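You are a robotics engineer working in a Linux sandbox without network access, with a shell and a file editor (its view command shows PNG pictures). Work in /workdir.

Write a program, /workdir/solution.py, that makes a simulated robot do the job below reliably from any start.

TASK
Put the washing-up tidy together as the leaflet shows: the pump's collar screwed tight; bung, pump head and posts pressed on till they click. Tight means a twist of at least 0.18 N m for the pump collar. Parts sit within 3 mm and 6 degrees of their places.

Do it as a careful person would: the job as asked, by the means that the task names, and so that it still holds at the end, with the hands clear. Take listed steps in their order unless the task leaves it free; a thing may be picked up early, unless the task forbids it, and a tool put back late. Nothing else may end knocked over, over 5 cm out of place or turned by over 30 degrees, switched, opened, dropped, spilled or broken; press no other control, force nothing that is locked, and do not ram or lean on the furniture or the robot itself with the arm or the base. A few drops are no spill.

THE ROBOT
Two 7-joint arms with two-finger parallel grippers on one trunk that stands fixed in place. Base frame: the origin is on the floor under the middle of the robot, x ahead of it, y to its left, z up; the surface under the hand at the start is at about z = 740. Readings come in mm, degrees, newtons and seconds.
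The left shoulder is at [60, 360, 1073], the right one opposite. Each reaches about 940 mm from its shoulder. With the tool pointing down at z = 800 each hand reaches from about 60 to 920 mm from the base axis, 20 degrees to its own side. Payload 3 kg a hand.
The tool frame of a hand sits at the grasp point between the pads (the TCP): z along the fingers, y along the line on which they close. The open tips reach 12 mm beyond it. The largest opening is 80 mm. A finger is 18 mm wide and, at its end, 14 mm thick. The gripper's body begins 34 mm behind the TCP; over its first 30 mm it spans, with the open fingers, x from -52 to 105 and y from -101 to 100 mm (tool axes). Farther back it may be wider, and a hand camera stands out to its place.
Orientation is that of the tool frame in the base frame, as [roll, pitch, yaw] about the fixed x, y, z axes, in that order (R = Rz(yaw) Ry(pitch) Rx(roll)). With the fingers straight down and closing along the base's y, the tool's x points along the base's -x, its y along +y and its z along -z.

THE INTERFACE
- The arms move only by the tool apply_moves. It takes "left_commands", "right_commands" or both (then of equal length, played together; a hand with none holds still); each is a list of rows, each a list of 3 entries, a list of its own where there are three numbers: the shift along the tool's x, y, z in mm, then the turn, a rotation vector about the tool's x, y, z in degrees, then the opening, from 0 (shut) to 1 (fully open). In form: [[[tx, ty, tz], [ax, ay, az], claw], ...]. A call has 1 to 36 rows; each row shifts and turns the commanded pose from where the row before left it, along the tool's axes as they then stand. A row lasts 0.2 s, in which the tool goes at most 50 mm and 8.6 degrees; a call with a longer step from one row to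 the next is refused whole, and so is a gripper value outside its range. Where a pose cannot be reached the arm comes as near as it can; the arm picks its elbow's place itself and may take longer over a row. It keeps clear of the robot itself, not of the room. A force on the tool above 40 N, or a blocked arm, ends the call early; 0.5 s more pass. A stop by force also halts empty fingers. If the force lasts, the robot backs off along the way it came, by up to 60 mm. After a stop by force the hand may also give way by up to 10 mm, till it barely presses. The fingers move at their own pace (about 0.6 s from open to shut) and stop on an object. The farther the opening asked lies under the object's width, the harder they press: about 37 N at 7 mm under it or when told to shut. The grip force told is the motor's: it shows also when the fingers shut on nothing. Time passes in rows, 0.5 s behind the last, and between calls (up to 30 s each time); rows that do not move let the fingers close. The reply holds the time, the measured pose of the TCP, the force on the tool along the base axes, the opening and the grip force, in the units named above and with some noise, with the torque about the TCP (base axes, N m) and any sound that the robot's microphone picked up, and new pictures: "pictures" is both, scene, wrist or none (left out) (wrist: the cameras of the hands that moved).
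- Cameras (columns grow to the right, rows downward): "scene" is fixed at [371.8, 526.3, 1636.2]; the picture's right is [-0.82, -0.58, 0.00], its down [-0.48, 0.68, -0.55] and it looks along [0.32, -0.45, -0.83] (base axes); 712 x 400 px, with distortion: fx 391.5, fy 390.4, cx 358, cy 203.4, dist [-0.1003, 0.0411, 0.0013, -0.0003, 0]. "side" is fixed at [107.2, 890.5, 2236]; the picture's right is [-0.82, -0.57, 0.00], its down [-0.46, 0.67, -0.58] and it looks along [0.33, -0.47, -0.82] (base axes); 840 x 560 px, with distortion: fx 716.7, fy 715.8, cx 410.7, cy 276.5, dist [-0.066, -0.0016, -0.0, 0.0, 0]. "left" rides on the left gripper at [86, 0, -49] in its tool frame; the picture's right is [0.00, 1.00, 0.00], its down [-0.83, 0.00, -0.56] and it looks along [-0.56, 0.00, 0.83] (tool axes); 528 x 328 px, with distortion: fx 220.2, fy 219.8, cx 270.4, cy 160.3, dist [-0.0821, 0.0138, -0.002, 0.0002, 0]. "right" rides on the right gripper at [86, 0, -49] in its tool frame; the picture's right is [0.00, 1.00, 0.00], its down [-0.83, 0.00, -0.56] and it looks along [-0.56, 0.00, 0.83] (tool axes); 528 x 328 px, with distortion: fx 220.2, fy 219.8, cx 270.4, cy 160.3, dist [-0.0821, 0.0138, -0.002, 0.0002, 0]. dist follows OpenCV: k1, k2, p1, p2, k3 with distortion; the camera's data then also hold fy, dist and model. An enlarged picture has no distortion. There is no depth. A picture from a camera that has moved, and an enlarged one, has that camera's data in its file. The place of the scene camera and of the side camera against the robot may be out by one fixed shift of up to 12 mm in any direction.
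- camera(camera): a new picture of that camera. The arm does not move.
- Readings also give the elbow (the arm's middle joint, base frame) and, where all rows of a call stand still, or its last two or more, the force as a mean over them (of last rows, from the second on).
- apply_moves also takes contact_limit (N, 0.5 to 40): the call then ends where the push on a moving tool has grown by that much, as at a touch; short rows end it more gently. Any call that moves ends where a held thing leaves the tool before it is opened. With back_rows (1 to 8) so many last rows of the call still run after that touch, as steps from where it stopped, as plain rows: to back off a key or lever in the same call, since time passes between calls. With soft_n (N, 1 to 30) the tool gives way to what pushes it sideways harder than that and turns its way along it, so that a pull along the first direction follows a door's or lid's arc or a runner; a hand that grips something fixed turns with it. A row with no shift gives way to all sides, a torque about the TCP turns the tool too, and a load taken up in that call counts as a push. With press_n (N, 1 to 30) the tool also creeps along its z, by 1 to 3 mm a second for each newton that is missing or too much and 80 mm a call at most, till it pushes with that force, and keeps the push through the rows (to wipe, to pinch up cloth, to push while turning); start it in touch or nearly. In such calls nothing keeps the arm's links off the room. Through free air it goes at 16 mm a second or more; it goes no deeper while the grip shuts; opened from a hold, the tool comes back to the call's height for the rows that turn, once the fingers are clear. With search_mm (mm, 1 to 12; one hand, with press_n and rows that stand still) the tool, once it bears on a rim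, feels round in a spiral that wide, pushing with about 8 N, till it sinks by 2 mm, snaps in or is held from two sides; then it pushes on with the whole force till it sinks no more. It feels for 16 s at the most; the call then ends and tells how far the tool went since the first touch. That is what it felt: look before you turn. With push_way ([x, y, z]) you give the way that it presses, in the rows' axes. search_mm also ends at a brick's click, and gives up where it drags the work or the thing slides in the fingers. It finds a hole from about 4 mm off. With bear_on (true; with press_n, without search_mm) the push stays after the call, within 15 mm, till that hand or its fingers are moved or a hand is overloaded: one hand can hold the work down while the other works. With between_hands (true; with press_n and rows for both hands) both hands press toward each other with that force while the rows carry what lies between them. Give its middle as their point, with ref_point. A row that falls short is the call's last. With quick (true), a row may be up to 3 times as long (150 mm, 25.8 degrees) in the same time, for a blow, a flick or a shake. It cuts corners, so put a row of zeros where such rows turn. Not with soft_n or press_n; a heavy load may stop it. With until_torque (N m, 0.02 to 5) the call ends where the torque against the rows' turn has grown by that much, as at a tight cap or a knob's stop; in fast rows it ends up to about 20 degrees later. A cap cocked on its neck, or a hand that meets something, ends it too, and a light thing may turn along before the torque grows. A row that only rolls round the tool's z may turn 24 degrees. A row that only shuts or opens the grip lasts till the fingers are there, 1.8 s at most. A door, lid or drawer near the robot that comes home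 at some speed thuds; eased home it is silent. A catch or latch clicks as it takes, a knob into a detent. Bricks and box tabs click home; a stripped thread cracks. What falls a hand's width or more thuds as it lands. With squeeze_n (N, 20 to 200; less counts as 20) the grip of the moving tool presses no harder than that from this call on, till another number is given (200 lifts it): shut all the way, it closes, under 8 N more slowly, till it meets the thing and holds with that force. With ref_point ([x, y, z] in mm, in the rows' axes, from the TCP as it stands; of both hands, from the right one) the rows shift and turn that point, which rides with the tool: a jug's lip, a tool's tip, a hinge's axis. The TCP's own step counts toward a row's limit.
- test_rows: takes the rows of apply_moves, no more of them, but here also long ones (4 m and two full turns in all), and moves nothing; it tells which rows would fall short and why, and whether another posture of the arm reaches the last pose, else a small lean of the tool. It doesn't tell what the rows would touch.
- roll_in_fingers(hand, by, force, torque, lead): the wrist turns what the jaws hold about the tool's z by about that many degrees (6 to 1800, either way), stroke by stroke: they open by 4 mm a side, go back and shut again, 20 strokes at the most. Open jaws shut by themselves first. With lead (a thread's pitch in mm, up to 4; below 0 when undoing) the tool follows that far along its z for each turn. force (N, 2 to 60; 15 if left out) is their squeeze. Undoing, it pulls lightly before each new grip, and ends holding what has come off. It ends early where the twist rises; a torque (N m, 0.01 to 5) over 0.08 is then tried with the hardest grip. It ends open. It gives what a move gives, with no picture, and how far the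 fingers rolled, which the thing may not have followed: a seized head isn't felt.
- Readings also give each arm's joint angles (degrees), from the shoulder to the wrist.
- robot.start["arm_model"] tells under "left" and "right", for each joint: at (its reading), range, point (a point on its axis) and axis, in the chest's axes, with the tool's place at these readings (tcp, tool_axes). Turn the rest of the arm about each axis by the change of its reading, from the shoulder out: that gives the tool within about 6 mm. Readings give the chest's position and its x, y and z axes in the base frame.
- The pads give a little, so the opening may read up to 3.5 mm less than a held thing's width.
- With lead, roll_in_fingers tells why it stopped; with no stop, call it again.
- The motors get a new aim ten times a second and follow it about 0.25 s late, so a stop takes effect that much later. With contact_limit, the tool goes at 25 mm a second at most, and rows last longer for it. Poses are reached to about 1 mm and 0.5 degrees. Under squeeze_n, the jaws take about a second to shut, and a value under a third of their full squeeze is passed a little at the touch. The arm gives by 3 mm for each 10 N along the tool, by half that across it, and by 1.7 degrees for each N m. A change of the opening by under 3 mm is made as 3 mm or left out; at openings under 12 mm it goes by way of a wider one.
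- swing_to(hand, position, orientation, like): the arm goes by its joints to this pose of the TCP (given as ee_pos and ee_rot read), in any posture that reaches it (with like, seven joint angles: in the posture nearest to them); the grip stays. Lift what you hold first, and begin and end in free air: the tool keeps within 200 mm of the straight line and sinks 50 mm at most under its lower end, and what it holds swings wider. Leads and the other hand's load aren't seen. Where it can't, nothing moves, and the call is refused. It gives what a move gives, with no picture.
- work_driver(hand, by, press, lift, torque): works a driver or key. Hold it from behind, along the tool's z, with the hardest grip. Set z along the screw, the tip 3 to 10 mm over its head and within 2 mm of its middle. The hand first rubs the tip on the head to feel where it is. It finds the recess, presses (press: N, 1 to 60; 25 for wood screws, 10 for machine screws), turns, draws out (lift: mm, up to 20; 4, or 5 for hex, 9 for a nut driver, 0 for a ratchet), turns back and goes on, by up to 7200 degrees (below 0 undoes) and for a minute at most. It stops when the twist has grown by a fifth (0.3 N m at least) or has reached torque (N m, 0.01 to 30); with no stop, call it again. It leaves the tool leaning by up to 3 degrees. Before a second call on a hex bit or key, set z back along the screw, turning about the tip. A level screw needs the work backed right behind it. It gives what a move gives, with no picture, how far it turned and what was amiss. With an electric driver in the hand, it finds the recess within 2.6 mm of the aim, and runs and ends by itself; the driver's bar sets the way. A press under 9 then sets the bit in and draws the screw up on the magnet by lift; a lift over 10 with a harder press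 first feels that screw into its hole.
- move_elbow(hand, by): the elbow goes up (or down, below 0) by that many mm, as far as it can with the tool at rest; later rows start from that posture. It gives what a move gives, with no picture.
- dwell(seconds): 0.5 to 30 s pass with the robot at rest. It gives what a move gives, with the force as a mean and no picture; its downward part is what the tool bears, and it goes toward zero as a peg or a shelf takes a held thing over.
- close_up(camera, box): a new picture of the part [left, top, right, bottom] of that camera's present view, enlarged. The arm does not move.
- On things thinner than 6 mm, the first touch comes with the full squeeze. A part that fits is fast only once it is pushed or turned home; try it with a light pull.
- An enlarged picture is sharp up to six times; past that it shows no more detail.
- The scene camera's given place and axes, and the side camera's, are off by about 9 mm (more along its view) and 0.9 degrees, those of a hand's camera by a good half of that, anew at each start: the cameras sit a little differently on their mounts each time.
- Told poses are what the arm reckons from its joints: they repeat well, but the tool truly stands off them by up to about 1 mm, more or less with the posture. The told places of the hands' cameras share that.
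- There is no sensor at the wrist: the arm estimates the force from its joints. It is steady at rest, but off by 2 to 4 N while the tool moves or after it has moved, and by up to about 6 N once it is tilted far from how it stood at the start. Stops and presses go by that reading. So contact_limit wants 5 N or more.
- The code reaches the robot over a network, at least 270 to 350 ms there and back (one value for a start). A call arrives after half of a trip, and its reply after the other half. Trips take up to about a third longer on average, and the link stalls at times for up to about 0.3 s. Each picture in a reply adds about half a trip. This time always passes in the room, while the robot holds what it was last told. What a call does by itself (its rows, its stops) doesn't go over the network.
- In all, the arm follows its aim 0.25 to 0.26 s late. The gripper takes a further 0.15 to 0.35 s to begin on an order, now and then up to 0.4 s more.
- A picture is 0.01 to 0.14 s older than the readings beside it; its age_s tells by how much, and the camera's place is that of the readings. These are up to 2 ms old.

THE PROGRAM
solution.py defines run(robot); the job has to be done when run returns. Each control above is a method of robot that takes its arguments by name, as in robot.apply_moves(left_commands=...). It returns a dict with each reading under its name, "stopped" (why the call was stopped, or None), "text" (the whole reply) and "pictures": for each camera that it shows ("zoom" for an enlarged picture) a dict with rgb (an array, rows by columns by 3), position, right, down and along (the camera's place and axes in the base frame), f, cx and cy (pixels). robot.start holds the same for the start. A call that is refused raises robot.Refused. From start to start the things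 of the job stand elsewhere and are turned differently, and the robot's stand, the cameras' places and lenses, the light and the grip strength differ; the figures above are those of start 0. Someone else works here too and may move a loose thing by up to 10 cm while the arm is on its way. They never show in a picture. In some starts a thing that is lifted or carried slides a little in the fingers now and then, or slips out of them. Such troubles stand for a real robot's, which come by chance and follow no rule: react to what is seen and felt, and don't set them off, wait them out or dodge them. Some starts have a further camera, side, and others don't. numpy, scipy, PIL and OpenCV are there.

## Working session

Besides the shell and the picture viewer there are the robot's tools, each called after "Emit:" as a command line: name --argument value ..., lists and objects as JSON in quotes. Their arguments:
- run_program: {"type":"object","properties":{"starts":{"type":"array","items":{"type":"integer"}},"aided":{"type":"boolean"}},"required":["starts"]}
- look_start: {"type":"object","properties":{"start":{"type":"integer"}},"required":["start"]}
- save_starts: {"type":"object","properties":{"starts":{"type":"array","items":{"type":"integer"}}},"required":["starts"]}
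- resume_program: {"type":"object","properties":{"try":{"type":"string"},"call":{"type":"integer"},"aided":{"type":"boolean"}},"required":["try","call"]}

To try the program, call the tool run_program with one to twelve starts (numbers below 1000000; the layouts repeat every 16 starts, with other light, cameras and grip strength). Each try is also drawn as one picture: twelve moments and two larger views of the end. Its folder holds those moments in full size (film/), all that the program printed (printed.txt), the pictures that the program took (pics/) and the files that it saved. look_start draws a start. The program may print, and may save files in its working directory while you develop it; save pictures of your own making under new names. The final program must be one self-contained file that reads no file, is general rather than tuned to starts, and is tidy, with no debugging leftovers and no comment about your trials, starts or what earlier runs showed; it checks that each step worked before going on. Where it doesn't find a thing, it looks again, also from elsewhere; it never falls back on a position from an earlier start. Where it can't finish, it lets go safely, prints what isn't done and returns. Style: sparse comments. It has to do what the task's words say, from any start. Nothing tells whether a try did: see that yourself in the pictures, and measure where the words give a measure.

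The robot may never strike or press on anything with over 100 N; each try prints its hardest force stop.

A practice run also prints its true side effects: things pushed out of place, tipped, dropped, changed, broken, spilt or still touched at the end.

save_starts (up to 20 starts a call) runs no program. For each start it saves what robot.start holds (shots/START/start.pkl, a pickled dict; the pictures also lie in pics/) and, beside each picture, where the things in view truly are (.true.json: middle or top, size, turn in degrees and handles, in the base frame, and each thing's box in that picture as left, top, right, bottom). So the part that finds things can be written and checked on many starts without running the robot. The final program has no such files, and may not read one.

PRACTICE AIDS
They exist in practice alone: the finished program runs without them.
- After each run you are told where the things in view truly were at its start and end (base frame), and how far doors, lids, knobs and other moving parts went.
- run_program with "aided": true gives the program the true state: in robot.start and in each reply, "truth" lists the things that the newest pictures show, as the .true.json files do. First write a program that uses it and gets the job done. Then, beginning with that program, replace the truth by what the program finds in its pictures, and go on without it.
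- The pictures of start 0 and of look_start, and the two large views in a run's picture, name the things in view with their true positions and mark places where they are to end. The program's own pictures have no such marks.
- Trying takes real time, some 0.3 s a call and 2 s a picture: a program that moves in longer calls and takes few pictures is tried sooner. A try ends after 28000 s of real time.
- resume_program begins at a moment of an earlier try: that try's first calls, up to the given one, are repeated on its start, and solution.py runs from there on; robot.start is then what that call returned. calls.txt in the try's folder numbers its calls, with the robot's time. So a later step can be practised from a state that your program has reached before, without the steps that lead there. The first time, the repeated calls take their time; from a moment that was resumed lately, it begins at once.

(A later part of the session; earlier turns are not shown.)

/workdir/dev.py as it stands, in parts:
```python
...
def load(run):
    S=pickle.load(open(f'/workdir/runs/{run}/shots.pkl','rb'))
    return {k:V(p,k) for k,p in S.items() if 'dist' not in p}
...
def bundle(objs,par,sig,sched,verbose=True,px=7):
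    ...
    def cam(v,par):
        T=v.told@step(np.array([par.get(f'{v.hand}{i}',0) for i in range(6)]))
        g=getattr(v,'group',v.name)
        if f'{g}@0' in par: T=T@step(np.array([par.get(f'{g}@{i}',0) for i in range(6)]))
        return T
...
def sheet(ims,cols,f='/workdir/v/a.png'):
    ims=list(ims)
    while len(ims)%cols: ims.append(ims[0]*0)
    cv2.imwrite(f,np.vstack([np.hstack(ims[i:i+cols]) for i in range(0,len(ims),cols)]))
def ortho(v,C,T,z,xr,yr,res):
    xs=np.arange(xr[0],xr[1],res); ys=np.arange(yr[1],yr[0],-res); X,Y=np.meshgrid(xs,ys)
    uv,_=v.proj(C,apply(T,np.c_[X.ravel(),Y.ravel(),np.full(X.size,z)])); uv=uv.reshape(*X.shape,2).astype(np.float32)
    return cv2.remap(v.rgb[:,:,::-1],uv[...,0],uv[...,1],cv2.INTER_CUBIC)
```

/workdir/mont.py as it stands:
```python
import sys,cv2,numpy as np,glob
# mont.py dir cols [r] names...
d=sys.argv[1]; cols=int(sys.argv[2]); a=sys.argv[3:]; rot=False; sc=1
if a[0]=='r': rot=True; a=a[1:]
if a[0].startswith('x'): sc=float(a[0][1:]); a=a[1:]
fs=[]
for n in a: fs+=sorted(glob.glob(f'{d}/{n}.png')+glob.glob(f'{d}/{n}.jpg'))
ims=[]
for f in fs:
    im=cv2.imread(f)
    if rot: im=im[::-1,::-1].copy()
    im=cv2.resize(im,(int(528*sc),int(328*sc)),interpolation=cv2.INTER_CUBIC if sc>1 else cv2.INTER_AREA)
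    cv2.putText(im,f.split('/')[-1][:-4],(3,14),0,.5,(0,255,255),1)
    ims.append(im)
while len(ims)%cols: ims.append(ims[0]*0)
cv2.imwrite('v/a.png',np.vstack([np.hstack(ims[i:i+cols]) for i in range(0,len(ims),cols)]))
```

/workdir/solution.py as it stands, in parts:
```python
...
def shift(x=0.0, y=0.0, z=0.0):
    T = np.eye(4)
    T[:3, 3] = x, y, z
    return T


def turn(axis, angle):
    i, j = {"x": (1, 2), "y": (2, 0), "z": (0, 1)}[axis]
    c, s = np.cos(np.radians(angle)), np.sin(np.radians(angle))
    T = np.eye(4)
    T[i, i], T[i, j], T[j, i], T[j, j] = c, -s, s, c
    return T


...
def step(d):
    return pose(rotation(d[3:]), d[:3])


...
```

Emit:
run_program --starts '[32,33,34,35,36,37,38,39]' --aided true

```text
start 32: the program ran to its end; ended at 44 s after 40 calls; force stops 0; side effects: none; picture: runs/010_start32/film.png
truly, at the start (base frame, mm): tidy base middle [735.0, 61.0, 758.0], turned -176.0 degrees; square soap flask middle [853.0, 253.0, 788.0], turned -67.0 degrees; pump tube middle [826.0, 386.0, 809.0], turned -100.0 degrees; sponge divider middle [730.0, -200.0, 777.0], turned -98.0 degrees; sponge divider middle [718.0, -279.0, 777.0], turned -98.0 degrees; brush holder middle [822.0, -193.0, 784.0], turned -98.0 degrees; bamboo bar middle [725.0, -43.0, 746.0], turned 2.0 degrees; pump collar middle [731.0, 508.0, 754.0], turned 165.0 degrees; pump head middle [708.0, 452.0, 759.0], turned -100.0 degrees; drain bung middle [772.0, 405.0, 754.0], turned -176.0 degrees; rail post middle [828.0, -285.0, 827.0], turned -98.0 degrees; rail post middle [820.0, -340.0, 827.0], turned -98.0 degrees; rail insert middle [739.0, -242.0, 749.0], turned -98.0 degrees; pump insert middle [761.0, 448.0, 785.0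], turned -100.0 degrees
truly, at the end (base frame, mm): tidy base middle [735.0, 61.0, 758.0], turned -176.0 degrees; square soap flask middle [853.0, 253.0, 788.0], turned -67.0 degrees; pump tube middle [826.0, 386.0, 809.0], turned -100.0 degrees; sponge divider middle [730.0, -200.0, 777.0], turned -98.0 degrees; sponge divider middle [718.0, -279.0, 777.0], turned -98.0 degrees; brush holder middle [822.0, -193.0, 784.0], turned -98.0 degrees; bamboo bar middle [725.0, -43.0, 746.0], turned 2.0 degrees; pump collar middle [731.0, 508.0, 754.0], turned 165.0 degrees; pump head middle [708.0, 452.0, 759.0], turned -100.0 degrees; drain bung middle [772.0, 405.0, 754.0], turned -176.0 degrees; rail post middle [828.0, -285.0, 827.0], turned -98.0 degrees; rail post middle [820.0, -340.0, 827.0], turned -98.0 degrees
   off left [31.4  1.6] [5.5, 53.3, 5.5, 27.6, 0.1, 126.4, 10.0]
   off right [32.6  1.4] [6.8, 52.4, 1.3, 29.3, 3.2, 125.8, 9.1]

start 33: the program ran to its end; ended at 43 s after 40 calls; force stops 0; side effects: none; picture: runs/010_start33/film.png
truly, at the start (base frame, mm): tidy base middle [710.0, 35.0, 758.0], turned 81.0 degrees; square soap flask middle [937.0, 161.0, 788.0], turned -164.0 degrees; pump tube middle [770.0, 352.0, 809.0], turned -94.0 degrees; sponge divider middle [684.0, -230.0, 777.0], turned -82.0 degrees; sponge divider middle [696.0, -309.0, 777.0], turned -82.0 degrees; brush holder middle [771.0, -197.0, 784.0], turned -82.0 degrees; bamboo bar middle [496.0, -129.0, 751.0], turned -30.0 degrees; pump collar middle [674.0, 470.0, 754.0], turned -94.0 degrees; pump head middle [645.0, 373.0, 759.0], turned -180.0 degrees; drain bung middle [694.0, 348.0, 754.0], turned 68.0 degrees; rail post middle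 [803.0, -284.0, 827.0], turned -82.0 degrees; rail post middle [811.0, -338.0, 827.0], turned -82.0 degrees; pump insert middle [699.0, 408.0, 785.0], turned -94.0 degrees; rail insert middle [705.0, -267.0, 749.0], turned -82.0 degrees; tidy leaflet middle [965.0, -125.0, 873.0], turned -90.0 degrees
truly, at the end (base frame, mm): tidy base middle [710.0, 35.0, 758.0], turned 81.0 degrees; square soap flask middle [937.0, 161.0, 788.0], turned -164.0 degrees; pump tube middle [770.0, 352.0, 809.0], turned -94.0 degrees; sponge divider middle [684.0, -230.0, 777.0], turned -82.0 degrees; sponge divider middle [696.0, -309.0, 777.0], turned -82.0 degrees; brush holder middle [771.0, -197.0, 784.0], turned -82.0 degrees; bamboo bar middle [496.0, -129.0, 751.0], turned -30.0 degrees; pump collar middle [674.0, 470.0, 754.0], turned -94.0 degrees; pump head middle [645.0, 373.0, 759.0], turned -180.0 degrees; drain bung middle [694.0, 348.0, 754.0], turned 68.0 degrees; rail post middle [803.0, -284.0, 827.0], turned -82.0 degrees; rail post middle [811.0, -338.0, 827.0], turned -82.0 degrees; pump insert middle [699.0, 408.0, 785.0], turned -94.0 degrees
   off left [32.6  1.5] [6.0, 57.0, 4.7, 20.8, 0.5, 129.6, 10.0]
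   off right [32.2  1.6] [6.1, 52.0, 3.5, 30.0, 1.6, 125.3, 9.6]

start 34: the program ran to its end; ended at 42 s after 40 calls; force stops 0; side effects: none; picture: runs/010_start34/film.png
truly, at the start (base frame, mm): tidy base middle [660.0, 104.0, 758.0], turned 144.0 degrees; square soap flask middle [666.0, 293.0, 788.0], turned -114.0 degrees; pump tube middle [725.0, 450.0, 809.0], turned -90.0 degrees; sponge divider middle [637.0, -155.0, 777.0], turned -98.0 degrees; sponge divider middle [627.0, -234.0, 777.0], turned -98.0 degrees; brush holder middle [729.0, -147.0, 784.0], turned -98.0 degrees; bamboo bar middle [551.0, -184.0, 758.0], turned -98.0 degrees; pump collar middle [684.0, 501.0, 754.0], turned 117.0 degrees; pump head middle [611.0, 483.0, 759.0], turned -95.0 degrees; drain bung middle [628.0, 454.0, 754.0], turned 19.0 degrees; rail post middle [737.0, -239.0, 827.0], turned -98.0 degrees; rail post middle [730.0, -293.0, 827.0], turned -98.0 degrees; pump insert middle [650.0, 500.0, 785.0], turned -90.0 degrees; rail insert middle [647.0, -197.0, 749.0], turned -98.0 degrees; tidy leaflet middle [921.0, 20.0, 873.0], turned -91.0 degrees
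truly, at the end (base frame, mm): tidy base middle [660.0, 104.0, 758.0], turned 144.0 degrees; square soap flask middle [666.0, 293.0, 788.0], turned -114.0 degrees; pump tube middle [725.0, 450.0, 809.0], turned -90.0 degrees; sponge divider middle [637.0, -155.0, 777.0], turned -98.0 degrees; sponge divider middle [627.0, -234.0, 777.0], turned -98.0 degrees; brush holder middle [729.0, -147.0, 784.0], turned -98.0 degrees; bamboo bar middle [551.0, -184.0, 758.0], turned -98.0 degrees; pump collar middle [684.0, 501.0, 754.0], turned 117.0 degrees; pump head middle [611.0, 483.0, 759.0], turned -95.0 degrees; drain bung middle [628.0, 454.0, 754.0], turned 19.0 degrees; rail post middle [737.0, -239.0, 827.0], turned -98.0 degrees; rail post middle [730.0, -293.0, 827.0], turned -98.0 degrees; pump insert middle [650.0, 500.0, 785.0], turned -90.0 degrees
   off left [31.4  1.5] [5.5, 54.5, 5.7, 25.5, 0.2, 127.4, 10.1]
   off right [31.7  1.5] [5.9, 53.2, 3.8, 27.8, 1.5, 126.5, 9.6]

start 35: the program ran to its end; ended at 41 s after 40 calls; force stops 0; side effects: none; picture: runs/010_start35/film.png
truly, at the start (base frame, mm): tidy base middle [700.0, 2.0, 758.0], turned -131.0 degrees; square soap flask middle [948.0, 182.0, 788.0], turned -121.0 degrees; pump tube middle [820.0, 247.0, 809.0], turned -96.0 degrees; sponge divider middle [747.0, -355.0, 777.0], turned -96.0 degrees; sponge divider middle [739.0, -435.0, 777.0], turned -96.0 degrees; brush holder middle [838.0, -344.0, 784.0], turned -96.0 degrees; bamboo bar middle [572.0, -297.0, 752.0], turned -5.0 degrees; pump collar middle [728.0, 368.0, 754.0], turned -96.0 degrees; pump head middle [803.0, 352.0, 759.0], turned 125.0 degrees; drain bung middle [753.0, 242.0, 754.0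], turned 41.0 degrees; rail post middle [850.0, -436.0, 827.0], turned -96.0 degrees; rail post middle [844.0, -490.0, 827.0], turned -96.0 degrees; pump insert middle [751.0, 305.0, 785.0], turned -96.0 degrees; rail insert middle [758.0, -397.0, 749.0], turned -96.0 degrees
truly, at the end (base frame, mm): tidy base middle [700.0, 2.0, 758.0], turned -131.0 degrees; square soap flask middle [948.0, 182.0, 788.0], turned -121.0 degrees; pump tube middle [820.0, 247.0, 809.0], turned -96.0 degrees; sponge divider middle [747.0, -355.0, 777.0], turned -96.0 degrees; sponge divider middle [739.0, -435.0, 777.0], turned -96.0 degrees; brush holder middle [838.0, -344.0, 784.0], turned -96.0 degrees; bamboo bar middle [572.0, -297.0, 752.0], turned -5.0 degrees; pump collar middle [728.0, 368.0, 754.0], turned -96.0 degrees; pump head middle [803.0, 352.0, 759.0], turned 125.0 degrees; drain bung middle [753.0, 242.0, 754.0], turned 41.0 degrees; rail post middle [850.0, -436.0, 827.0], turned -96.0 degrees; rail post middle [844.0, -490.0, 827.0], turned -96.0 degrees
   off left [31.5  1.4] [5.6, 54.9, 5.4, 24.9, 0.2, 127.8, 9.9]
   off right [31.4  1.5] [5.2, 53.5, 6.5, 27.4, -0.5, 126.6, 10.3]

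start 36: the program ran to its end; ended at 42 s after 40 calls; force stops 0; side effects: none; picture: runs/010_start36/film.png
truly, at the start (base frame, mm): tidy base middle [605.0, 200.0, 758.0], turned 52.0 degrees; square soap flask middle [891.0, 578.0, 788.0], turned 57.0 degrees; pump tube middle [721.0, 454.0, 809.0], turned -88.0 degrees; sponge divider middle [615.0, -104.0, 777.0], turned -90.0 degrees; sponge divider middle [616.0, -184.0, 777.0], turned -90.0 degrees; brush holder middle [705.0, -84.0, 784.0], turned -90.0 degrees; bamboo bar middle [560.0, -30.0, 755.0], turned -154.0 degrees; pump collar middle [612.0, 560.0, 754.0], turned -88.0 degrees; pump head middle [591.0, 494.0, 759.0], turned -88.0 degrees; drain bung middle [696.0, 495.0, 754.0], turned -1.0 degrees; rail post middle [726.0, -173.0, 827.0], turned -90.0 degrees; rail post middle [726.0, -228.0, 827.0], turned -90.0 degrees; rail insert middle [631.0, -144.0, 749.0], turned -90.0 degrees; red tape gun middle [454.0, 1019.0, 769.0], turned 10.0 degrees; tidy leaflet middle [925.0, -16.0, 873.0], turned -90.0 degrees
truly, at the end (base frame, mm): tidy base middle [605.0, 200.0, 758.0], turned 52.0 degrees; square soap flask middle [891.0, 578.0, 788.0], turned 57.0 degrees; pump tube middle [721.0, 454.0, 809.0], turned -88.0 degrees; sponge divider middle [615.0, -104.0, 777.0], turned -90.0 degrees; sponge divider middle [616.0, -184.0, 777.0], turned -90.0 degrees; brush holder middle [705.0, -84.0, 784.0], turned -90.0 degrees; bamboo bar middle [560.0, -30.0, 755.0], turned -154.0 degrees; pump collar middle [612.0, 560.0, 754.0], turned -88.0 degrees; pump head middle [591.0, 494.0, 759.0], turned -88.0 degrees; drain bung middle [696.0, 495.0, 754.0],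 turned -1.0 degrees; rail post middle [726.0, -173.0, 827.0], turned -90.0 degrees; rail post middle [726.0, -228.0, 827.0], turned -90.0 degrees; pump insert middle [644.0, 501.0, 785.0], turned -88.0 degrees
   off left [32.7  1.5] [-1.6, 54.5, 28.6, 28.5, -16.0, 126.7, 15.0]
   off right [30.7  1.5] [7.5, 53.9, -1.5, 26.5, 5.2, 127.0, 8.7]

start 37: the program ran to its end; ended at 43 s after 40 calls; force stops 0; side effects: none; picture: runs/010_start37/film.png
truly, at the start (base frame, mm): tidy base middle [734.0, 73.0, 758.0], turned -82.0 degrees; square soap flask middle [871.0, 498.0, 788.0], turned -168.0 degrees; pump tube middle [789.0, 345.0, 809.0], turned -92.0 degrees; sponge divider middle [686.0, -249.0, 777.0], turned -87.0 degrees; sponge divider middle [690.0, -329.0, 777.0], turned -87.0 degrees; brush holder middle [507.0, -14.0, 779.0], turned 86.0 degrees; bamboo bar middle [606.0, -293.0, 758.0], turned -87.0 degrees; pump collar middle [730.0, 462.0, 754.0], turned 179.0 degrees; pump head middle [705.0, 376.0, 759.0], turned 82.0 degrees; drain bung middle [684.0, 331.0, 759.0], turned -92.0 degrees; rail post middle [799.0, -314.0, 827.0], turned -87.0 degrees; rail post middle [802.0, -369.0, 827.0], turned -87.0 degrees; pump insert middle [716.0, 398.0, 785.0], turned -92.0 degrees; rail insert middle [703.0, -288.0, 749.0], turned -87.0 degrees
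truly, at the end (base frame, mm): tidy base middle [734.0, 73.0, 758.0], turned -82.0 degrees; square soap flask middle [871.0, 498.0, 788.0], turned -168.0 degrees; pump tube middle [789.0, 345.0, 809.0], turned -92.0 degrees; sponge divider middle [686.0, -249.0, 777.0], turned -87.0 degrees; sponge divider middle [690.0, -329.0, 777.0], turned -87.0 degrees; brush holder middle [507.0, -14.0, 779.0], turned 86.0 degrees; bamboo bar middle [606.0, -293.0, 758.0], turned -87.0 degrees; pump collar middle [730.0, 462.0, 754.0], turned 179.0 degrees; pump head middle [705.0, 376.0, 759.0], turned 82.0 degrees; drain bung middle [684.0, 331.0, 759.0], turned -92.0 degrees; rail post middle [799.0, -314.0, 827.0], turned -87.0 degrees; rail post middle [802.0, -369.0, 827.0], turned -87.0 degrees; pump insert middle [716.0, 398.0, 785.0], turned -92.0 degrees; rail insert middle [703.0, -288.0, 749.0], turned -87.0 degrees
   off left [32.   1.6] [5.3, 51.1, 5.5, 31.7, 0.1, 124.6, 9.9]
   off right [31.3  1.5] [6.3, 53.5, 2.8, 27.2, 1.9, 126.7, 9.3]

start 38: the program ran to its end; ended at 44 s after 40 calls; force stops 0; side effects: none; picture: runs/010_start38/film.png
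truly, at the start (base frame, mm): tidy base middle [658.0, 206.0, 758.0], turned 52.0 degrees; square soap flask middle [918.0, 288.0, 788.0], turned -100.0 degrees; pump tube middle [799.0, 471.0, 809.0], turned -80.0 degrees; sponge divider middle [654.0, -160.0, 777.0], turned -81.0 degrees; sponge divider middle [667.0, -239.0, 777.0], turned -81.0 degrees; brush holder middle [703.0, -98.0, 784.0], turned -167.0 degrees; bamboo bar middle [579.0, -213.0, 758.0], turned -81.0 degrees; pump collar middle [715.0, 550.0, 754.0], turned -157.0 degrees; pump head middle [665.0, 492.0, 759.0], turned -80.0 degrees; drain bung middle [727.0, 459.0, 754.0], turned -12.0 degrees; rail post middle [774.0, -211.0, 827.0], turned -81.0 degrees; rail post middle [783.0, -266.0, 827.0], turned -81.0 degrees; rail insert middle [675.0, -197.0, 749.0], turned -81.0 degrees; pump insert middle [716.0, 507.0, 785.0], turned -80.0 degrees
truly, at the end (base frame, mm): tidy base middle [658.0, 206.0, 758.0], turned 52.0 degrees; square soap flask middle [918.0, 288.0, 788.0], turned -100.0 degrees; pump tube middle [799.0, 471.0, 809.0], turned -80.0 degrees; sponge divider middle [654.0, -160.0, 777.0], turned -81.0 degrees; sponge divider middle [667.0, -239.0, 777.0], turned -81.0 degrees; brush holder middle [703.0, -98.0, 784.0], turned -167.0 degrees; bamboo bar middle [579.0, -213.0, 758.0], turned -81.0 degrees; pump collar middle [715.0, 550.0, 754.0], turned -157.0 degrees; pump head middle [665.0, 492.0, 759.0], turned -80.0 degrees; drain bung middle [727.0, 459.0, 754.0], turned -12.0 degrees; rail post middle [774.0, -211.0, 827.0], turned -81.0 degrees; rail post middle [783.0, -266.0, 827.0], turned -81.0 degrees
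   off left [31.8  1.6] [4.3, 51.5, 8.7, 31.4, -1.9, 124.7, 10.6]
   off left [1.6 0.1] [-8.2, -16.4, 3.0, 128.0, -0.5, 82.4, -5.3]
   off right [31.7  1.5] [6.9, 52.9, 1.1, 28.3, 3.2, 126.3, 9.0]

start 39: the program ran to its end; ended at 38 s after 40 calls; force stops 0; side effects: none; picture: runs/010_start39/film.png
truly, at the start (base frame, mm): tidy base middle [656.0, 96.0, 758.0], turned 14.0 degrees; square soap flask middle [816.0, 243.0, 788.0], turned 38.0 degrees; pump tube middle [721.0, 354.0, 809.0], turned -93.0 degrees; sponge divider middle [658.0, -241.0, 777.0], turned -92.0 degrees; sponge divider middle [655.0, -321.0, 777.0], turned -92.0 degrees; brush holder middle [368.0, -39.0, 779.0], turned -122.0 degrees; bamboo bar middle [575.0, -279.0, 758.0], turned -92.0 degrees; pump collar middle [622.0, 469.0, 754.0], turned -93.0 degrees; pump head middle [596.0, 406.0, 759.0], turned -93.0 degrees; drain bung middle [623.0, 361.0, 754.0], turned 111.0 degrees; rail post middle [766.0, -314.0, 827.0], turned -92.0 degrees; rail post middle [764.0, -369.0, 827.0], turned -92.0 degrees; rail insert middle [671.0, -281.0, 749.0], turned -92.0 degrees; pump insert middle [649.0, 408.0, 785.0], turned -93.0 degrees; tidy leaflet middle [915.0, -125.0, 873.0], turned -90.0 degrees
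truly, at the end (base frame, mm): tidy base middle [656.0, 96.0, 758.0], turned 14.0 degrees; square soap flask middle [816.0, 243.0, 788.0], turned 38.0 degrees; pump tube middle [721.0, 354.0, 809.0], turned -93.0 degrees; sponge divider middle [658.0, -241.0, 777.0], turned -92.0 degrees; sponge divider middle [655.0, -321.0, 777.0], turned -92.0 degrees; brush holder middle [368.0, -39.0, 779.0], turned -122.0 degrees; bamboo bar middle [575.0, -279.0, 758.0], turned -92.0 degrees; pump collar middle [622.0, 469.0, 754.0], turned -93.0 degrees; pump head middle [596.0, 406.0, 759.0], turned -93.0 degrees; drain bung middle [623.0, 361.0, 754.0], turned 111.0 degrees; rail post middle [766.0, -314.0, 827.0], turned -92.0 degrees; rail post middle [764.0, -369.0, 827.0], turned -92.0 degrees; pump insert middle [649.0, 408.0, 785.0], turned -93.0 degrees; rail insert middle [671.0, -281.0, 749.0], turned -92.0 degrees
   off left [31.5  1.4] [5.0, 54.2, 7.1, 26.2, -1.0, 127.1, 10.3]
   off right [31.3  1.5] [6.0, 53.8, 3.8, 26.8, 1.3, 126.9, 9.5]
```

```bash
cd /workdir; ls runs; cat runs/*start32/printed.txt; ls runs/*start32/pics | head; du -sh runs
```

```text
002_start0
003_start0
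004_start8
005_start0
006_start0
006_start8
007_start24
008_start24
009_start24
010_start32
010_start33
010_start34
010_start35
010_start36
010_start37
010_start38
010_start39
   off left [31.4  1.6] [5.5, 53.3, 5.5, 27.6, 0.1, 126.4, 10.0]
   off right [32.6  1.4] [6.8, 52.4, 1.3, 29.3, 3.2, 125.8, 9.1]
000_left.json
000_left.png
000_right.json
000_right.png
000_scene.json
000_scene.png
000_side.json
000_side.png
005_zoom.json
005_zoom.png
459M	runs
```

```bash
cd /workdir; df -h . | tail -1; python3 - <<'E'
import pickle,cv2,numpy as np
S=pickle.load(open('runs/010_start33/shots.pkl','rb'))
ims=[]
for k in ['left0','left1','left2','right0','right1','right2','right0_0','right0_1','right0_2','right0_3','right1_2','right2_2']:
    im=S[k]['rgb'][::-1,::-1,::-1].copy(); cv2.putText(im,k,(3,14),0,.5,(0,255,255),1); ims.append(im)
cv2.imwrite('v/a.png',np.vstack([np.hstack(ims[i:i+3]) for i in range(0,12,3)]))
print({k:v for k,v in S['left0_0'].items() if k not in('rgb','truth','tools')})
E
```

```text
/dev/vda        252G  1.9G   80G   3% /
{'position': array([ 400.2,  399. , 1179.4]), 'right': array([-4.e-04,  1.e+00,  1.e-04]), 'down': array([9.403e-01, 4.000e-04, 3.404e-01]), 'along': array([ 3.404e-01,  2.000e-04, -9.403e-01]), 'f': 392.2, 'cx': 502.5, 'cy': 299.9, 'age_s': 0.04, 'hand': 'left', 'tool': array([[-9.69015731e-01,  4.31094383e-04, -2.46998637e-01,
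         4.71600000e+02],
       [-1.18693033e-16,  9.99998477e-01,  1.74532837e-03,
         3.99500000e+02],
       [ 2.46999013e-01,  1.69125064e-03, -9.69014256e-01,
         1.11090000e+03],
       [ 0.00000000e+00,  0.00000000e+00,  0.00000000e+00,
         1.00000000e+00]]), 'ws': {'left': 80.1, 'right': 80.1}}
```

View /workdir/v/a.png

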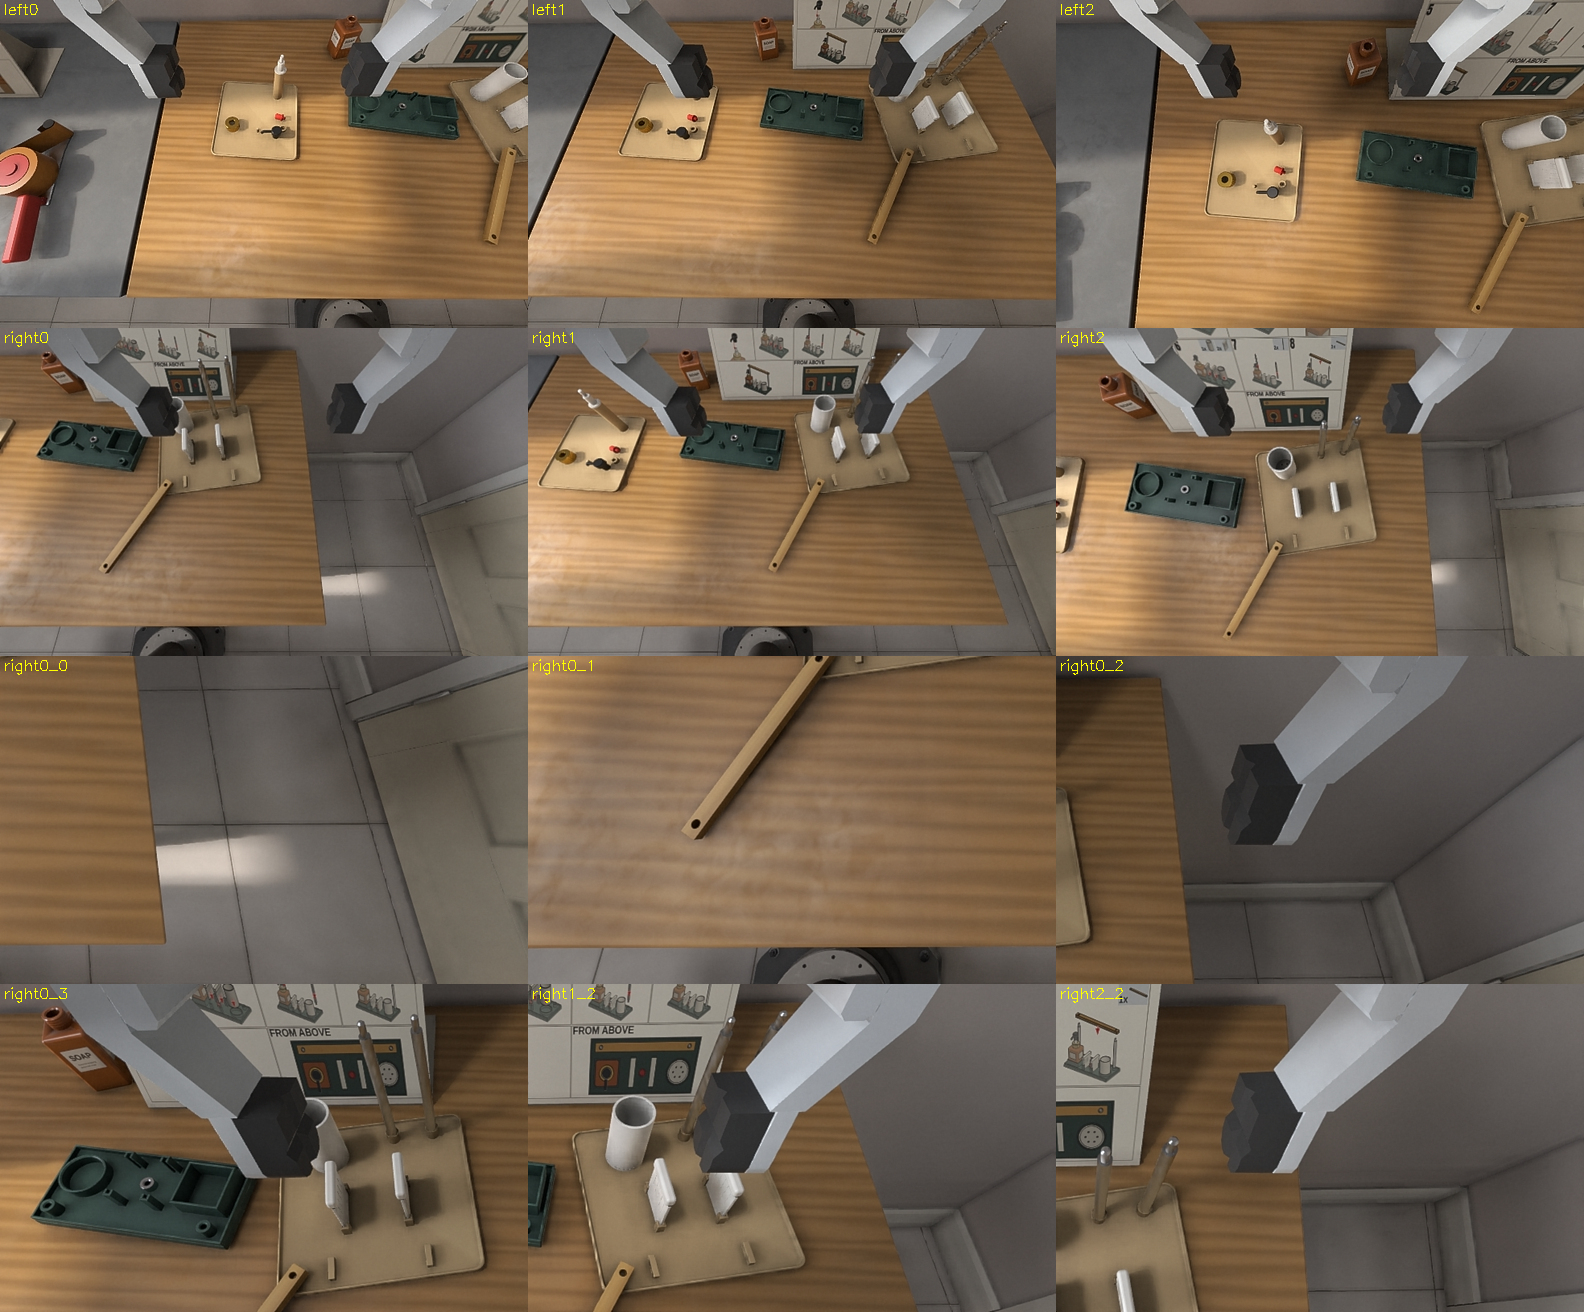

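```bash
cd /workdir; cat m2.py; cat m6.py; python3 - <<'E'
import pickle
S=pickle.load(open('runs/004_start8/shots.pkl','rb')); print(list(S))
p=pickle.load(open('par_base3_19.3.pkl','rb')); print({k:round(float(v),2) for k,v in p.items() if '@' not in k})
print(list(pickle.load(open('runs/008_start24/shots.pkl','rb'))))
E
```

```text
from dev import *
Vs=load('004_start8')
def Tb(p): return shift(p['x'],p['y'],740+p['z'])@turn('z',p['a'])
def outer(p): return Shape(Box((-130,130),(-60,60),(4,p['rim']))),Tb(p)
def full(p):
    fl,rim,t=p['fl'],p['rim'],p['rt']; X,Y=p['X'],p['Y']
    S=[Box((-130,130),(-60,60),(p['z0'],fl),radius=1.5)]
    S+=[Box((-X,X),(s*(Y-t),s*Y),(fl-1,rim)) for s in(1,-1)]+[Box((s*(X-t),s*X),(-Y,Y),(fl-1,rim)) for s in(1,-1)]
    wx,wy,a,b,h=p['wx'],p['wy'],p['wi'],p['wo'],p['wh']
    S+=[Box((wx-b,wx+b),(wy+s*a,wy+s*b),(fl,h)) for s in(1,-1)]+[Box((wx+s*a,wx+s*b),(wy-b,wy+b),(fl,h)) for s in(1,-1)]
    for sx in(1,-1):
        for sy in(1,-1):
            cx=sx*p['cx']; cy=p['cy']
            S+=[Box((cx+s*p['ci'],cx+s*p['co']),(cy+sy*p['c0'],cy+sy*p['c2']),(fl,p['ch'])) for s in(1,-1)]
            S+=[Box((cx-p['co'],cx+p['co']),(cy+sy*p['c1'],cy+sy*p['c2']),(fl,p['ch']))]
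        S+=[Lathe([(p['pr'],fl),(p['pr'],p['ph']),(p['pc'],p['ph']),(p['pi'],p['ph']-p['pd']),(p['pi'],fl)],shift(sx*p['px'],p['py']))]
    S+=[Lathe([(p['dr'],fl),(p['dr'],p['dh']),(p['dc'],p['dh']),(p['di'],p['dh']-p['dd']),(p['di'],fl)],shift(p['dx'],p['dy']))]
    S+=[Lathe([(p['ur'],fl),(p['ur'],p['uh']),(p['uc'],p['uh']),(p['ui'],p['uh']-p['ud']),(p['ui'],fl)],shift(p['ux'],p['uy']))]
    return Shape(*S),Tb(p)
if __name__=='__main__':
    par=dict(x=596,y=-48,z=0,a=-3,rim=17)
    sig=dict(x=.3,y=.3,a=1,rim=3,z=.01)
    for h in('left','right'):
        for i in range(6): par[f'{h}{i}']=0; sig[f'{h}{i}']=5 if i<3 else .6
    W=[v for k,v in Vs.items() if k[0] in'RL' and k[-1]=='w']
    cam,sd=bundle([(outer,W,['x','y','a','rim'])],par,sig,[14,12,10,8,6,5,4,4])
    print({k:round(v,2) for k,v in par.items()})
    sh=dict(fl=12,rt=2.5,X=130,Y=60,z0=4,wx=-90,wy=-12,wi=28.8,wo=32,wh=34,cx=26,cy=-12,ci=2.7,co=5.7,c0=25,c1=31.5,c2=34.5,ch=37,pr=9,ph=28,pc=5.3,pi=4.2,pd=1.2,px=107,py=44,dr=9,dh=24,dc=5.3,di=4.2,dd=1.2,dx=0,dy=-12,ur=30,uh=24,uc=28,ui=26.8,ud=1.2,ux=88,uy=-12)
    par.update(sh); sig.update({k:1.5 for k in sh}); sig['X']=sig['Y']=.3
    Z=[v for k,v in Vs.items() if k[0]=='R' and k[-1]!='w']
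    cam,sd=bundle([(full,W,['x','y','a','rim']+list(sh))],par,sig,[4,3,3,2.5,2])
    print({k:round(float(v),2) for k,v in par.items()})
    pickle.dump(par,open('par_base.pkl','wb'))
    sheet([overlay(Vs[n],cam(Vs[n],par),[full(par)],1.3) for n in['R30','R31','R32','R60','R61','R62']],3)
from dev import *
Vs=load('004_start8')
pb=pickle.load(open('par_base3_19.3.pkl','rb'))
par={k:v for k,v in pb.items() if k.startswith(('left','right'))}; par['left2']+=1.2; par['right2']+=1.2
sig={k:(.7 if k[-1] in'012' else .08) for k in par}
objs=[]
def add(name,fn,P,yaw,init,views,free_yaw=False):
    ks=[]
    for k,v in dict(x=P[0],y=P[1],z=P[2],a=yaw,**init).items():
        par[name+'.'+k]=v; sig[name+'.'+k]={'z':0,'a':2 if free_yaw else 0,'x':.5,'y':.5}.get(k,1.); ks.append(name+'.'+k)
    def build(p):
        q={k.split('.')[1]:p[k] for k in ks}
        return fn(q),shift(q['x'],q['y'],q['z'])@turn('z',q['a'])
    objs.append((build,[Vs[v] for v in views],ks))
def bung(q): return Shape(Lathe([(0,q['z1']),(q['r1'],q['z1']),(q['r1'],q['z2']),(q['r2'],q['z2']),(q['r2'],q['z3']),(q['r3'],q['h']),(0,q['h'])]))
def collar(q): return Shape(Lathe([(q['ri'],0),(q['r'],0),(q['r'],q['z1']),(q['r1'],q['h']),(q['ri'],q['h']),(q['ri'],q['z2'])]))
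def head(q):
    return Shape(Lathe([(0,0),(q['r0'],0),(q['r0'],q['z0']),(q['r'],q['z0']),(q['r'],q['z1']),(q['r1'],q['h']),(0,q['h'])]),
      rod(q['rs'],10,q['l1'],shift(0,0,q['zs'])@turn('x',90)),rod(q['rs'],1,q['l2'],shift(0,-q['l1'],q['zs'])@turn('x',90+q['b']*10)))
def tube(q): return Shape(Lathe([(0,q['z0']),(q['r0'],q['z0']),(q['r0'],q['z1']),(q['r1'],q['z1']),(q['r1'],q['z2']),(q['r2'],q['z3']),(q['r3'],q['z3']),(q['r3'],q['z4']),(q['r4'],q['h']),(0,q['h'])]),rod(q['rs'],-4,q['z0']))
def post(q): return Shape(Lathe([(0,q['z0']),(q['r'],q['z0']),(q['r'],q['z1']),(q['r1'],q['z1']),(q['r1'],q['z2']),(q['r2'],q['h']),(0,q['h'])]))
def cup(q): return Shape(Lathe([(0,0),(q['r'],0),(q['r'],q['h']),(q['ri'],q['h']),(q['ri'],3),(0,3)]))
def flask(q):
    w=q['w']
    return Shape(Box((-w,w),(-w,w),(0,q['z1']),radius=q['rr']),Lathe([(q['r'],q['z1']),(q['r'],q['h']),(q['ri'],q['h']),(q['ri'],q['z1'])]),
      *[Box((-q['lw'],q['lw']),(w,w+.15),(q['l0'],q['l1']),frame=turn('z',a)) for a in(0,90,180,270)])
def div(q): return Shape(Box((-q['t'],q['t']),(-q['w'],q['w']),(q['z1'],q['h']),radius=q['rr']),Box((-q['tb'],q['tb']),(-q['wb'],q['wb']),(0,q['z1']+1)))
t=lambda n:[f'T{i}{n}' for i in range(3)]
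add('bung',bung,(608,235,746),0,dict(z1=6,r1=9,z2=9,r2=7,z3=24.5,r3=5.5,h=26),t('bung'))
add('collar',collar,(616,344,745),0,dict(ri=7.7,r=18,z1=16.8,r1=16.8,h=18,z2=15.5),t('collar'))
add('head',head,(644-.9,227+13,745),4,dict(r0=9,z0=14,r=13,z1=26,r1=11,h=28,rs=3.3,l1=29,zs=21,l2=10,b=3.5),t('head'),True)
add('tube',tube,(713,250,749),0,dict(z0=82,r0=13.5,z1=85,r1=7,z2=104,r2=6,z3=105,r3=4,z4=119,r4=3,h=120,rs=11.5),t('tube'))
add('flask',flask,(854,213,740),6,dict(w=28,z1=82,rr=4,r=12.5,h=96,ri=9,lw=20,l0=24,l1=58),t('flask'),True)
add('post',post,(722,-409,746),0,dict(z0=14,r=6.5,z1=150,r1=4,z2=161.5,r2=2.5,h=163),['S0postT','S1postT','S0postB','S1postB'])
add('cup',cup,(697,-180,740),0,dict(r=26,h=78,ri=23),['S0cup','R0w','R1w','R2w','R3w'])
add('div',div,(603,-354,745),-82,dict(t=6,w=31,z1=52,h=64,rr=4,tb=2,wb=31),['S0div0','S1div0'],True)
for o in objs:
    for v in o[1]:
        v.group=v.name[:2]
        for i in range(6): par[f'{v.group}@{i}']=0; sig[f'{v.group}@{i}']=.4 if i<3 else .06
cam,sd=bundle(objs,par,sig,[10,10,8,8,6,6,5,5,4,4,3,3,3,2,2,2],verbose=False)
ims=[]
for b,vs,ks in objs:
    print(ks[0].split('.')[0],{k.split('.')[1]:round(float(par[k]),2) for k in ks})
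    ims+=[overlay(v,cam(v,par),[b(par)],1,px=5) for v in vs[:2]]
print({k:round(float(v),2) for k,v in par.items() if '.' not in k and '@' not in k})
sheet(ims,4)
['R0', 'R0w', 'R00', 'R01', 'R02', 'R1', 'R1w', 'R10', 'R11', 'R12', 'R2', 'R2w', 'R20', 'R21', 'R22', 'R3', 'R3w', 'R30', 'R31', 'R32', 'R4', 'R4w', 'R40', 'R41', 'R42', 'R5', 'R5w', 'R50', 'R51', 'R52', 'R6', 'R6w', 'R60', 'R61', 'R62', 'S0', 'S0div0', 'S0div1', 'S0postT', 'S0postB', 'S0cup', 'S1', 'S1div0', 'S1div1', 'S1postT', 'S1postB', 'L0', 'L0w', 'L1', 'L1w', 'L2', 'L2w', 'L3', 'L3w', 'L4', 'L4w', 'T0', 'T0bung', 'T0collar', 'T0head', 'T0tube', 'T0flask', 'T1', 'T1bung', 'T1collar', 'T1head', 'T1tube', 'T1flask', 'T2', 'T2bung', 'T2collar', 'T2head', 'T2tube', 'T2flask', 'F0', 'F0z', 'F1', 'F1z', 'F2', 'F2z', 'F3', 'F3z', 'H0', 'H0z', 'H1z', 'H2z']
{'x': 596.12, 'y': -48.28, 'z': 0.0, 'a': -3.13, 'rim': 17.95, 'left0': -2.66, 'left1': -2.81, 'left2': -1.66, 'left3': -0.37, 'left4': 0.2, 'left5': -0.11, 'right0': -1.62, 'right1': 4.35, 'right2': -6.24, 'right3': -0.14, 'right4': 0.36, 'right5': -0.12, 'fl': 12.59, 'rt': 2.69, 'X': 132.64, 'Y': 60.62, 'z0': -0.29, 'wx': -90.36, 'wy': -12.41, 'wi': 29.72, 'wo': 32.35, 'wh': 34.82, 'cx': 25.77, 'cy': -12.41, 'ci': 2.72, 'co': 5.57, 'c0': 25.97, 'c1': 32.62, 'c2': 35.38, 'ch': 36.85, 'pr': 9.12, 'ph': 26.54, 'pc': 5.53, 'pi': 4.31, 'pd': 1.21, 'px': 108.02, 'py': 43.16, 'dr': 9.07, 'dh': 20.27, 'dc': 5.62, 'di': 4.37, 'dd': 1.65, 'dx': 0.02, 'dy': -12.4, 'ur': 30.87, 'uh': 23.35, 'uc': 27.35, 'ui': 27.38, 'ud': 0.18, 'ux': 90.62, 'uy': -12.43}
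['flask_o00', 'flask_h0', 'flask_o10', 'flask_u', 'collar_o00', 'collar_h0', 'collar_o10', 'collar_u', 'head_o00', 'head_h0', 'head_o10', 'head_u', 'div_o00', 'div_h0', 'div_o10', 'div_u', 'post_o00', 'post_h0', 'post_o01', 'post_h1', 'post_o02', 'post_h2', 'post_o10', 'post_o11', 'post_o12', 'post_u', 'bar_o', 'bar_u', 'bar_h', 'bar_h2', 'all0', 'pump0', 'all1', 'pump1', 'all2', 'pump2']
```

```bash
cd /workdir; python3 mont.py runs/004_start8 3 r H0z H1z H2z F0z F1z F2z F3z S0 S1 T0 T1 T2
```

```text
(no output)
```

View /workdir/v/a.png

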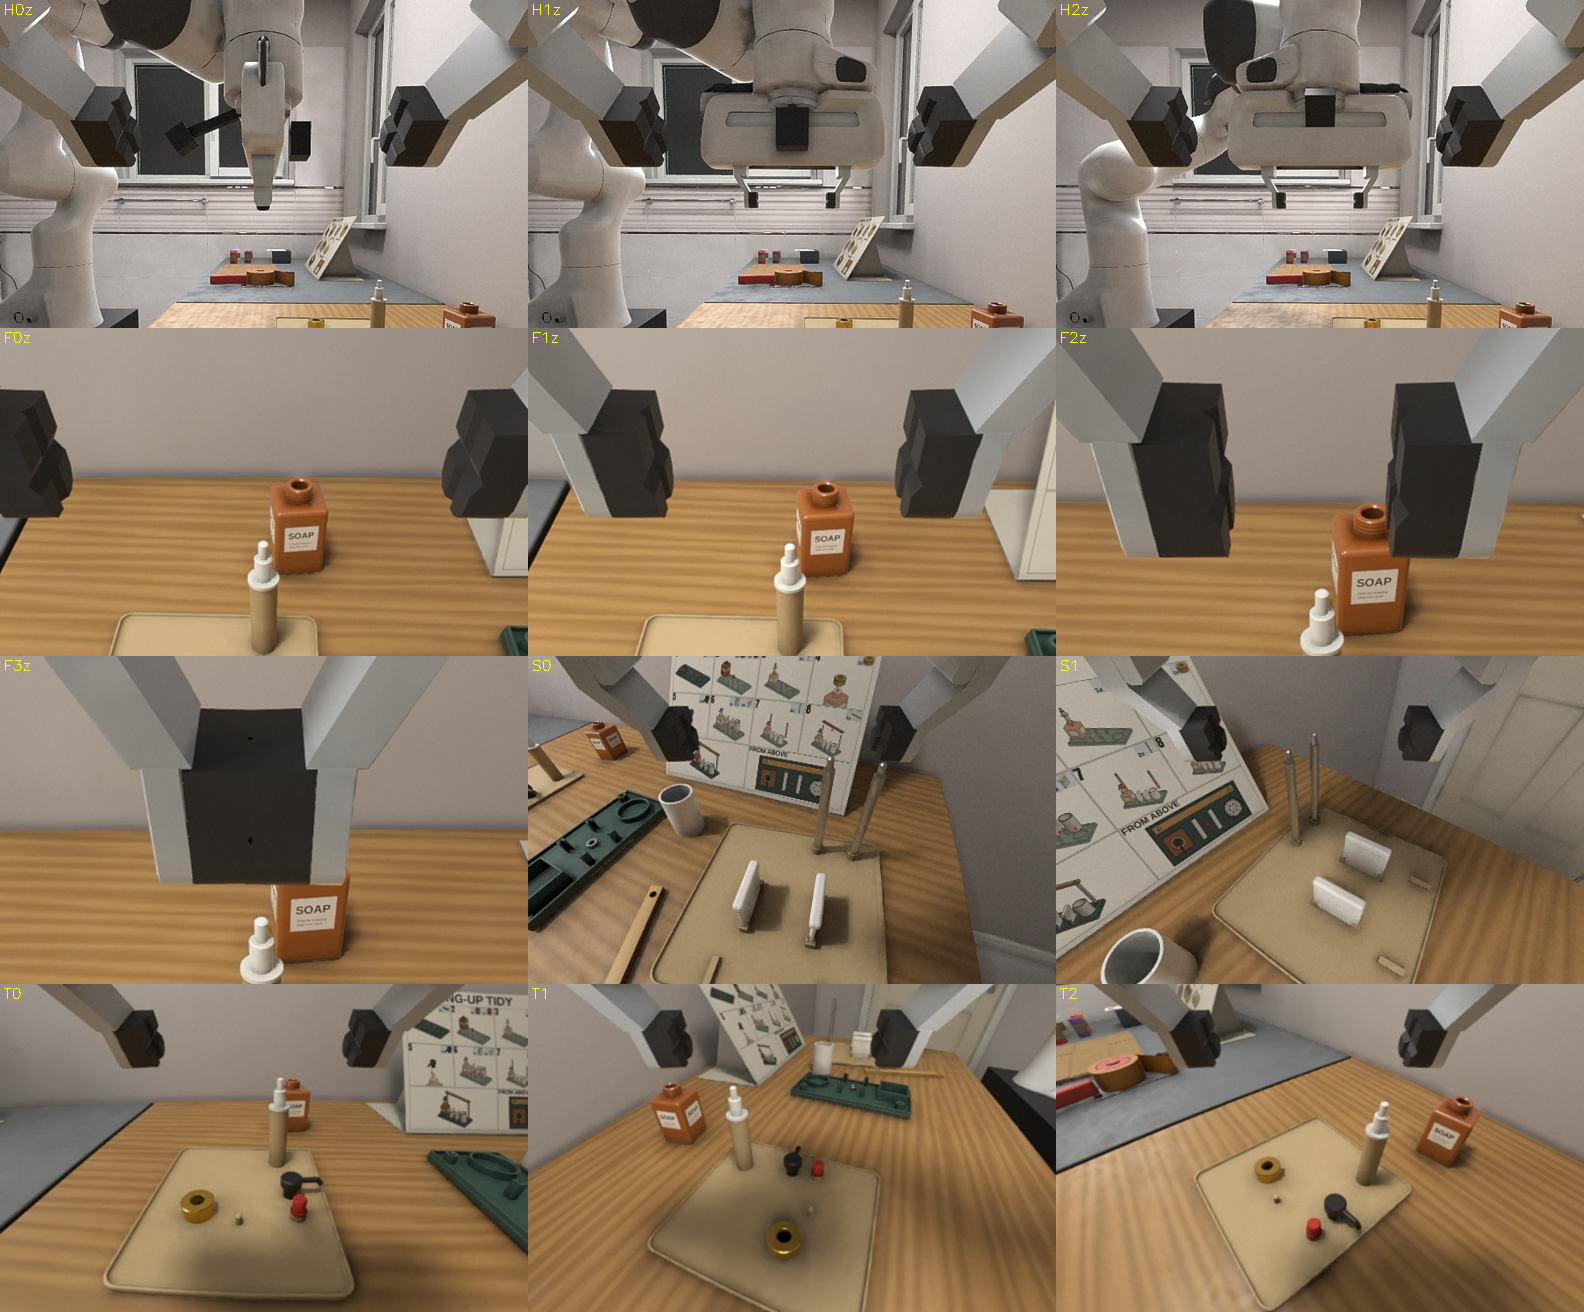

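```bash
cd /workdir; grep -n -B3 -A3 "H{" runs/004_start8/solution.py | tail -20; tail -8 runs/004_start8/printed.txt | cut -c1-170
```

```text
left -> [ 500.  250. 1050.] err [ 0.3 -0.3 -0.7] [0.1 0.1 0.4] None [17.8, -14.6, -3.6, 138.0, -1.1, 56.7, 15.4]
24.0
left -> [ 500.  250. 1050.] err [ 0.2 -0.5  0.4] [ 0.1  0.1 -0.1] None [17.8, -14.6, -3.6, 137.9, -1.1, 56.8, 14.9]
0.0
left -> [ 500.   60. 1000.] err [-0.4  0.5 -0.1] [-0.2 -0.1  0.1] None [26.1, 2.0, 8.1, 127.3, -0.2, 50.5, 34.5]
right -> [ 500. -200. 1000.] err [-0.2  0.1  0.2] [ 0.  -0.3  0.2] None [87.2, -40.8, -79.9, 147.8, 17.2, 33.8, -96.7]
left -> [ 500.   60. 1000.] err [ 0.5 -0.5  0.6] [ 0.   0.1 -0.3] None [24.0, 2.4, 10.4, 126.7, -0.5, 51.1, -55.7]
left -> [ 500.   60. 1000.] err [ 0.6 -0.4  0.5] [ 0.1 -0.3  0.2] None [-46.0, 60.0, 96.3, 121.9, -61.5, 79.4, -194.9]
```

```bash
cd /workdir; tail -12 runs/004_start8/solution.py; cat > m7.py <<'E'
from dev import *
Vs=load('004_start8'); pb=pickle.load(open('par_base3_19.3.pkl','rb'))
def C(v): return v.told@step(np.array([pb[f'{v.hand}{i}'] for i in range(6)])+[0,0,.8,0,0,0])
def grid(v,T,xr,yr,res,g=20,z=0,C=C):
    im=ortho(v,C(v),T,z,xr,yr,res).copy(); ov=im.copy()
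    for x in range(int(np.ceil(xr[0]/g))*g,int(xr[1]),g):
        u=int((x-xr[0])/res); cv2.line(ov,(u,0),(u,im.shape[0]),(255,255,0),1); cv2.putText(im,str(x),(u+1,10),0,.35,(0,255,255),1); cv2.putText(ov,str(x),(u+1,10),0,.35,(0,255,255),1)
    for y in range(int(np.ceil(yr[0]/g))*g,int(yr[1]),g):
        u=int((yr[1]-y)/res); cv2.line(ov,(0,u),(im.shape[1],u),(255,255,0),1); cv2.putText(im,str(y),(1,u-1),0,.35,(0,255,255),1); cv2.putText(ov,str(y),(1,u-1),0,.35,(0,255,255),1)
    return cv2.addWeighted(im,.7,ov,.3,0)
if __name__=='__main__':
    F=shift(500,60,1000)@turn('x',90)
    a=[grid(Vs[n],F,(-150,130),(-30,250),.5) for n in('H0z','H1z','H2z')]
    Tp=shift(639,303,745)@turn('z',-92); Tr=shift(624,-392,745)@turn('z',-82)
    b=[grid(Vs['T2bung'] if 0 else Vs[n],T,(-140,140),(-140,140),.5) for n,T in(('T0bung',Tp),('S0div0',Tr),('S1div0',Tr))]
    sheet(a,3)
E
python3 m7.py
```

```text
        full(f'F{i}','left')
        z(f'F{i}z','left',p,2.2 if i<2 else 3)
        print(x.r['left_grip_width'])
    x.move('left',[500,60,1000.],D,g=1)
    x.move('right',[500,-200,1000.],Rz(90)@Ry(-50)@D)
    full('H0','right')
    z('H0z','right',[500,60,1080],1.5)
    x.move('left',[500,60,1000.],Rz(-90)@D,g=1)
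    z('H1z','right',[500,60,1080],1.5)
    x.move('left',[500,60,1000.],Rz(90)@D,g=1)
    z('H2z','right',[500,60,1080],1.5)
    x.save()
```

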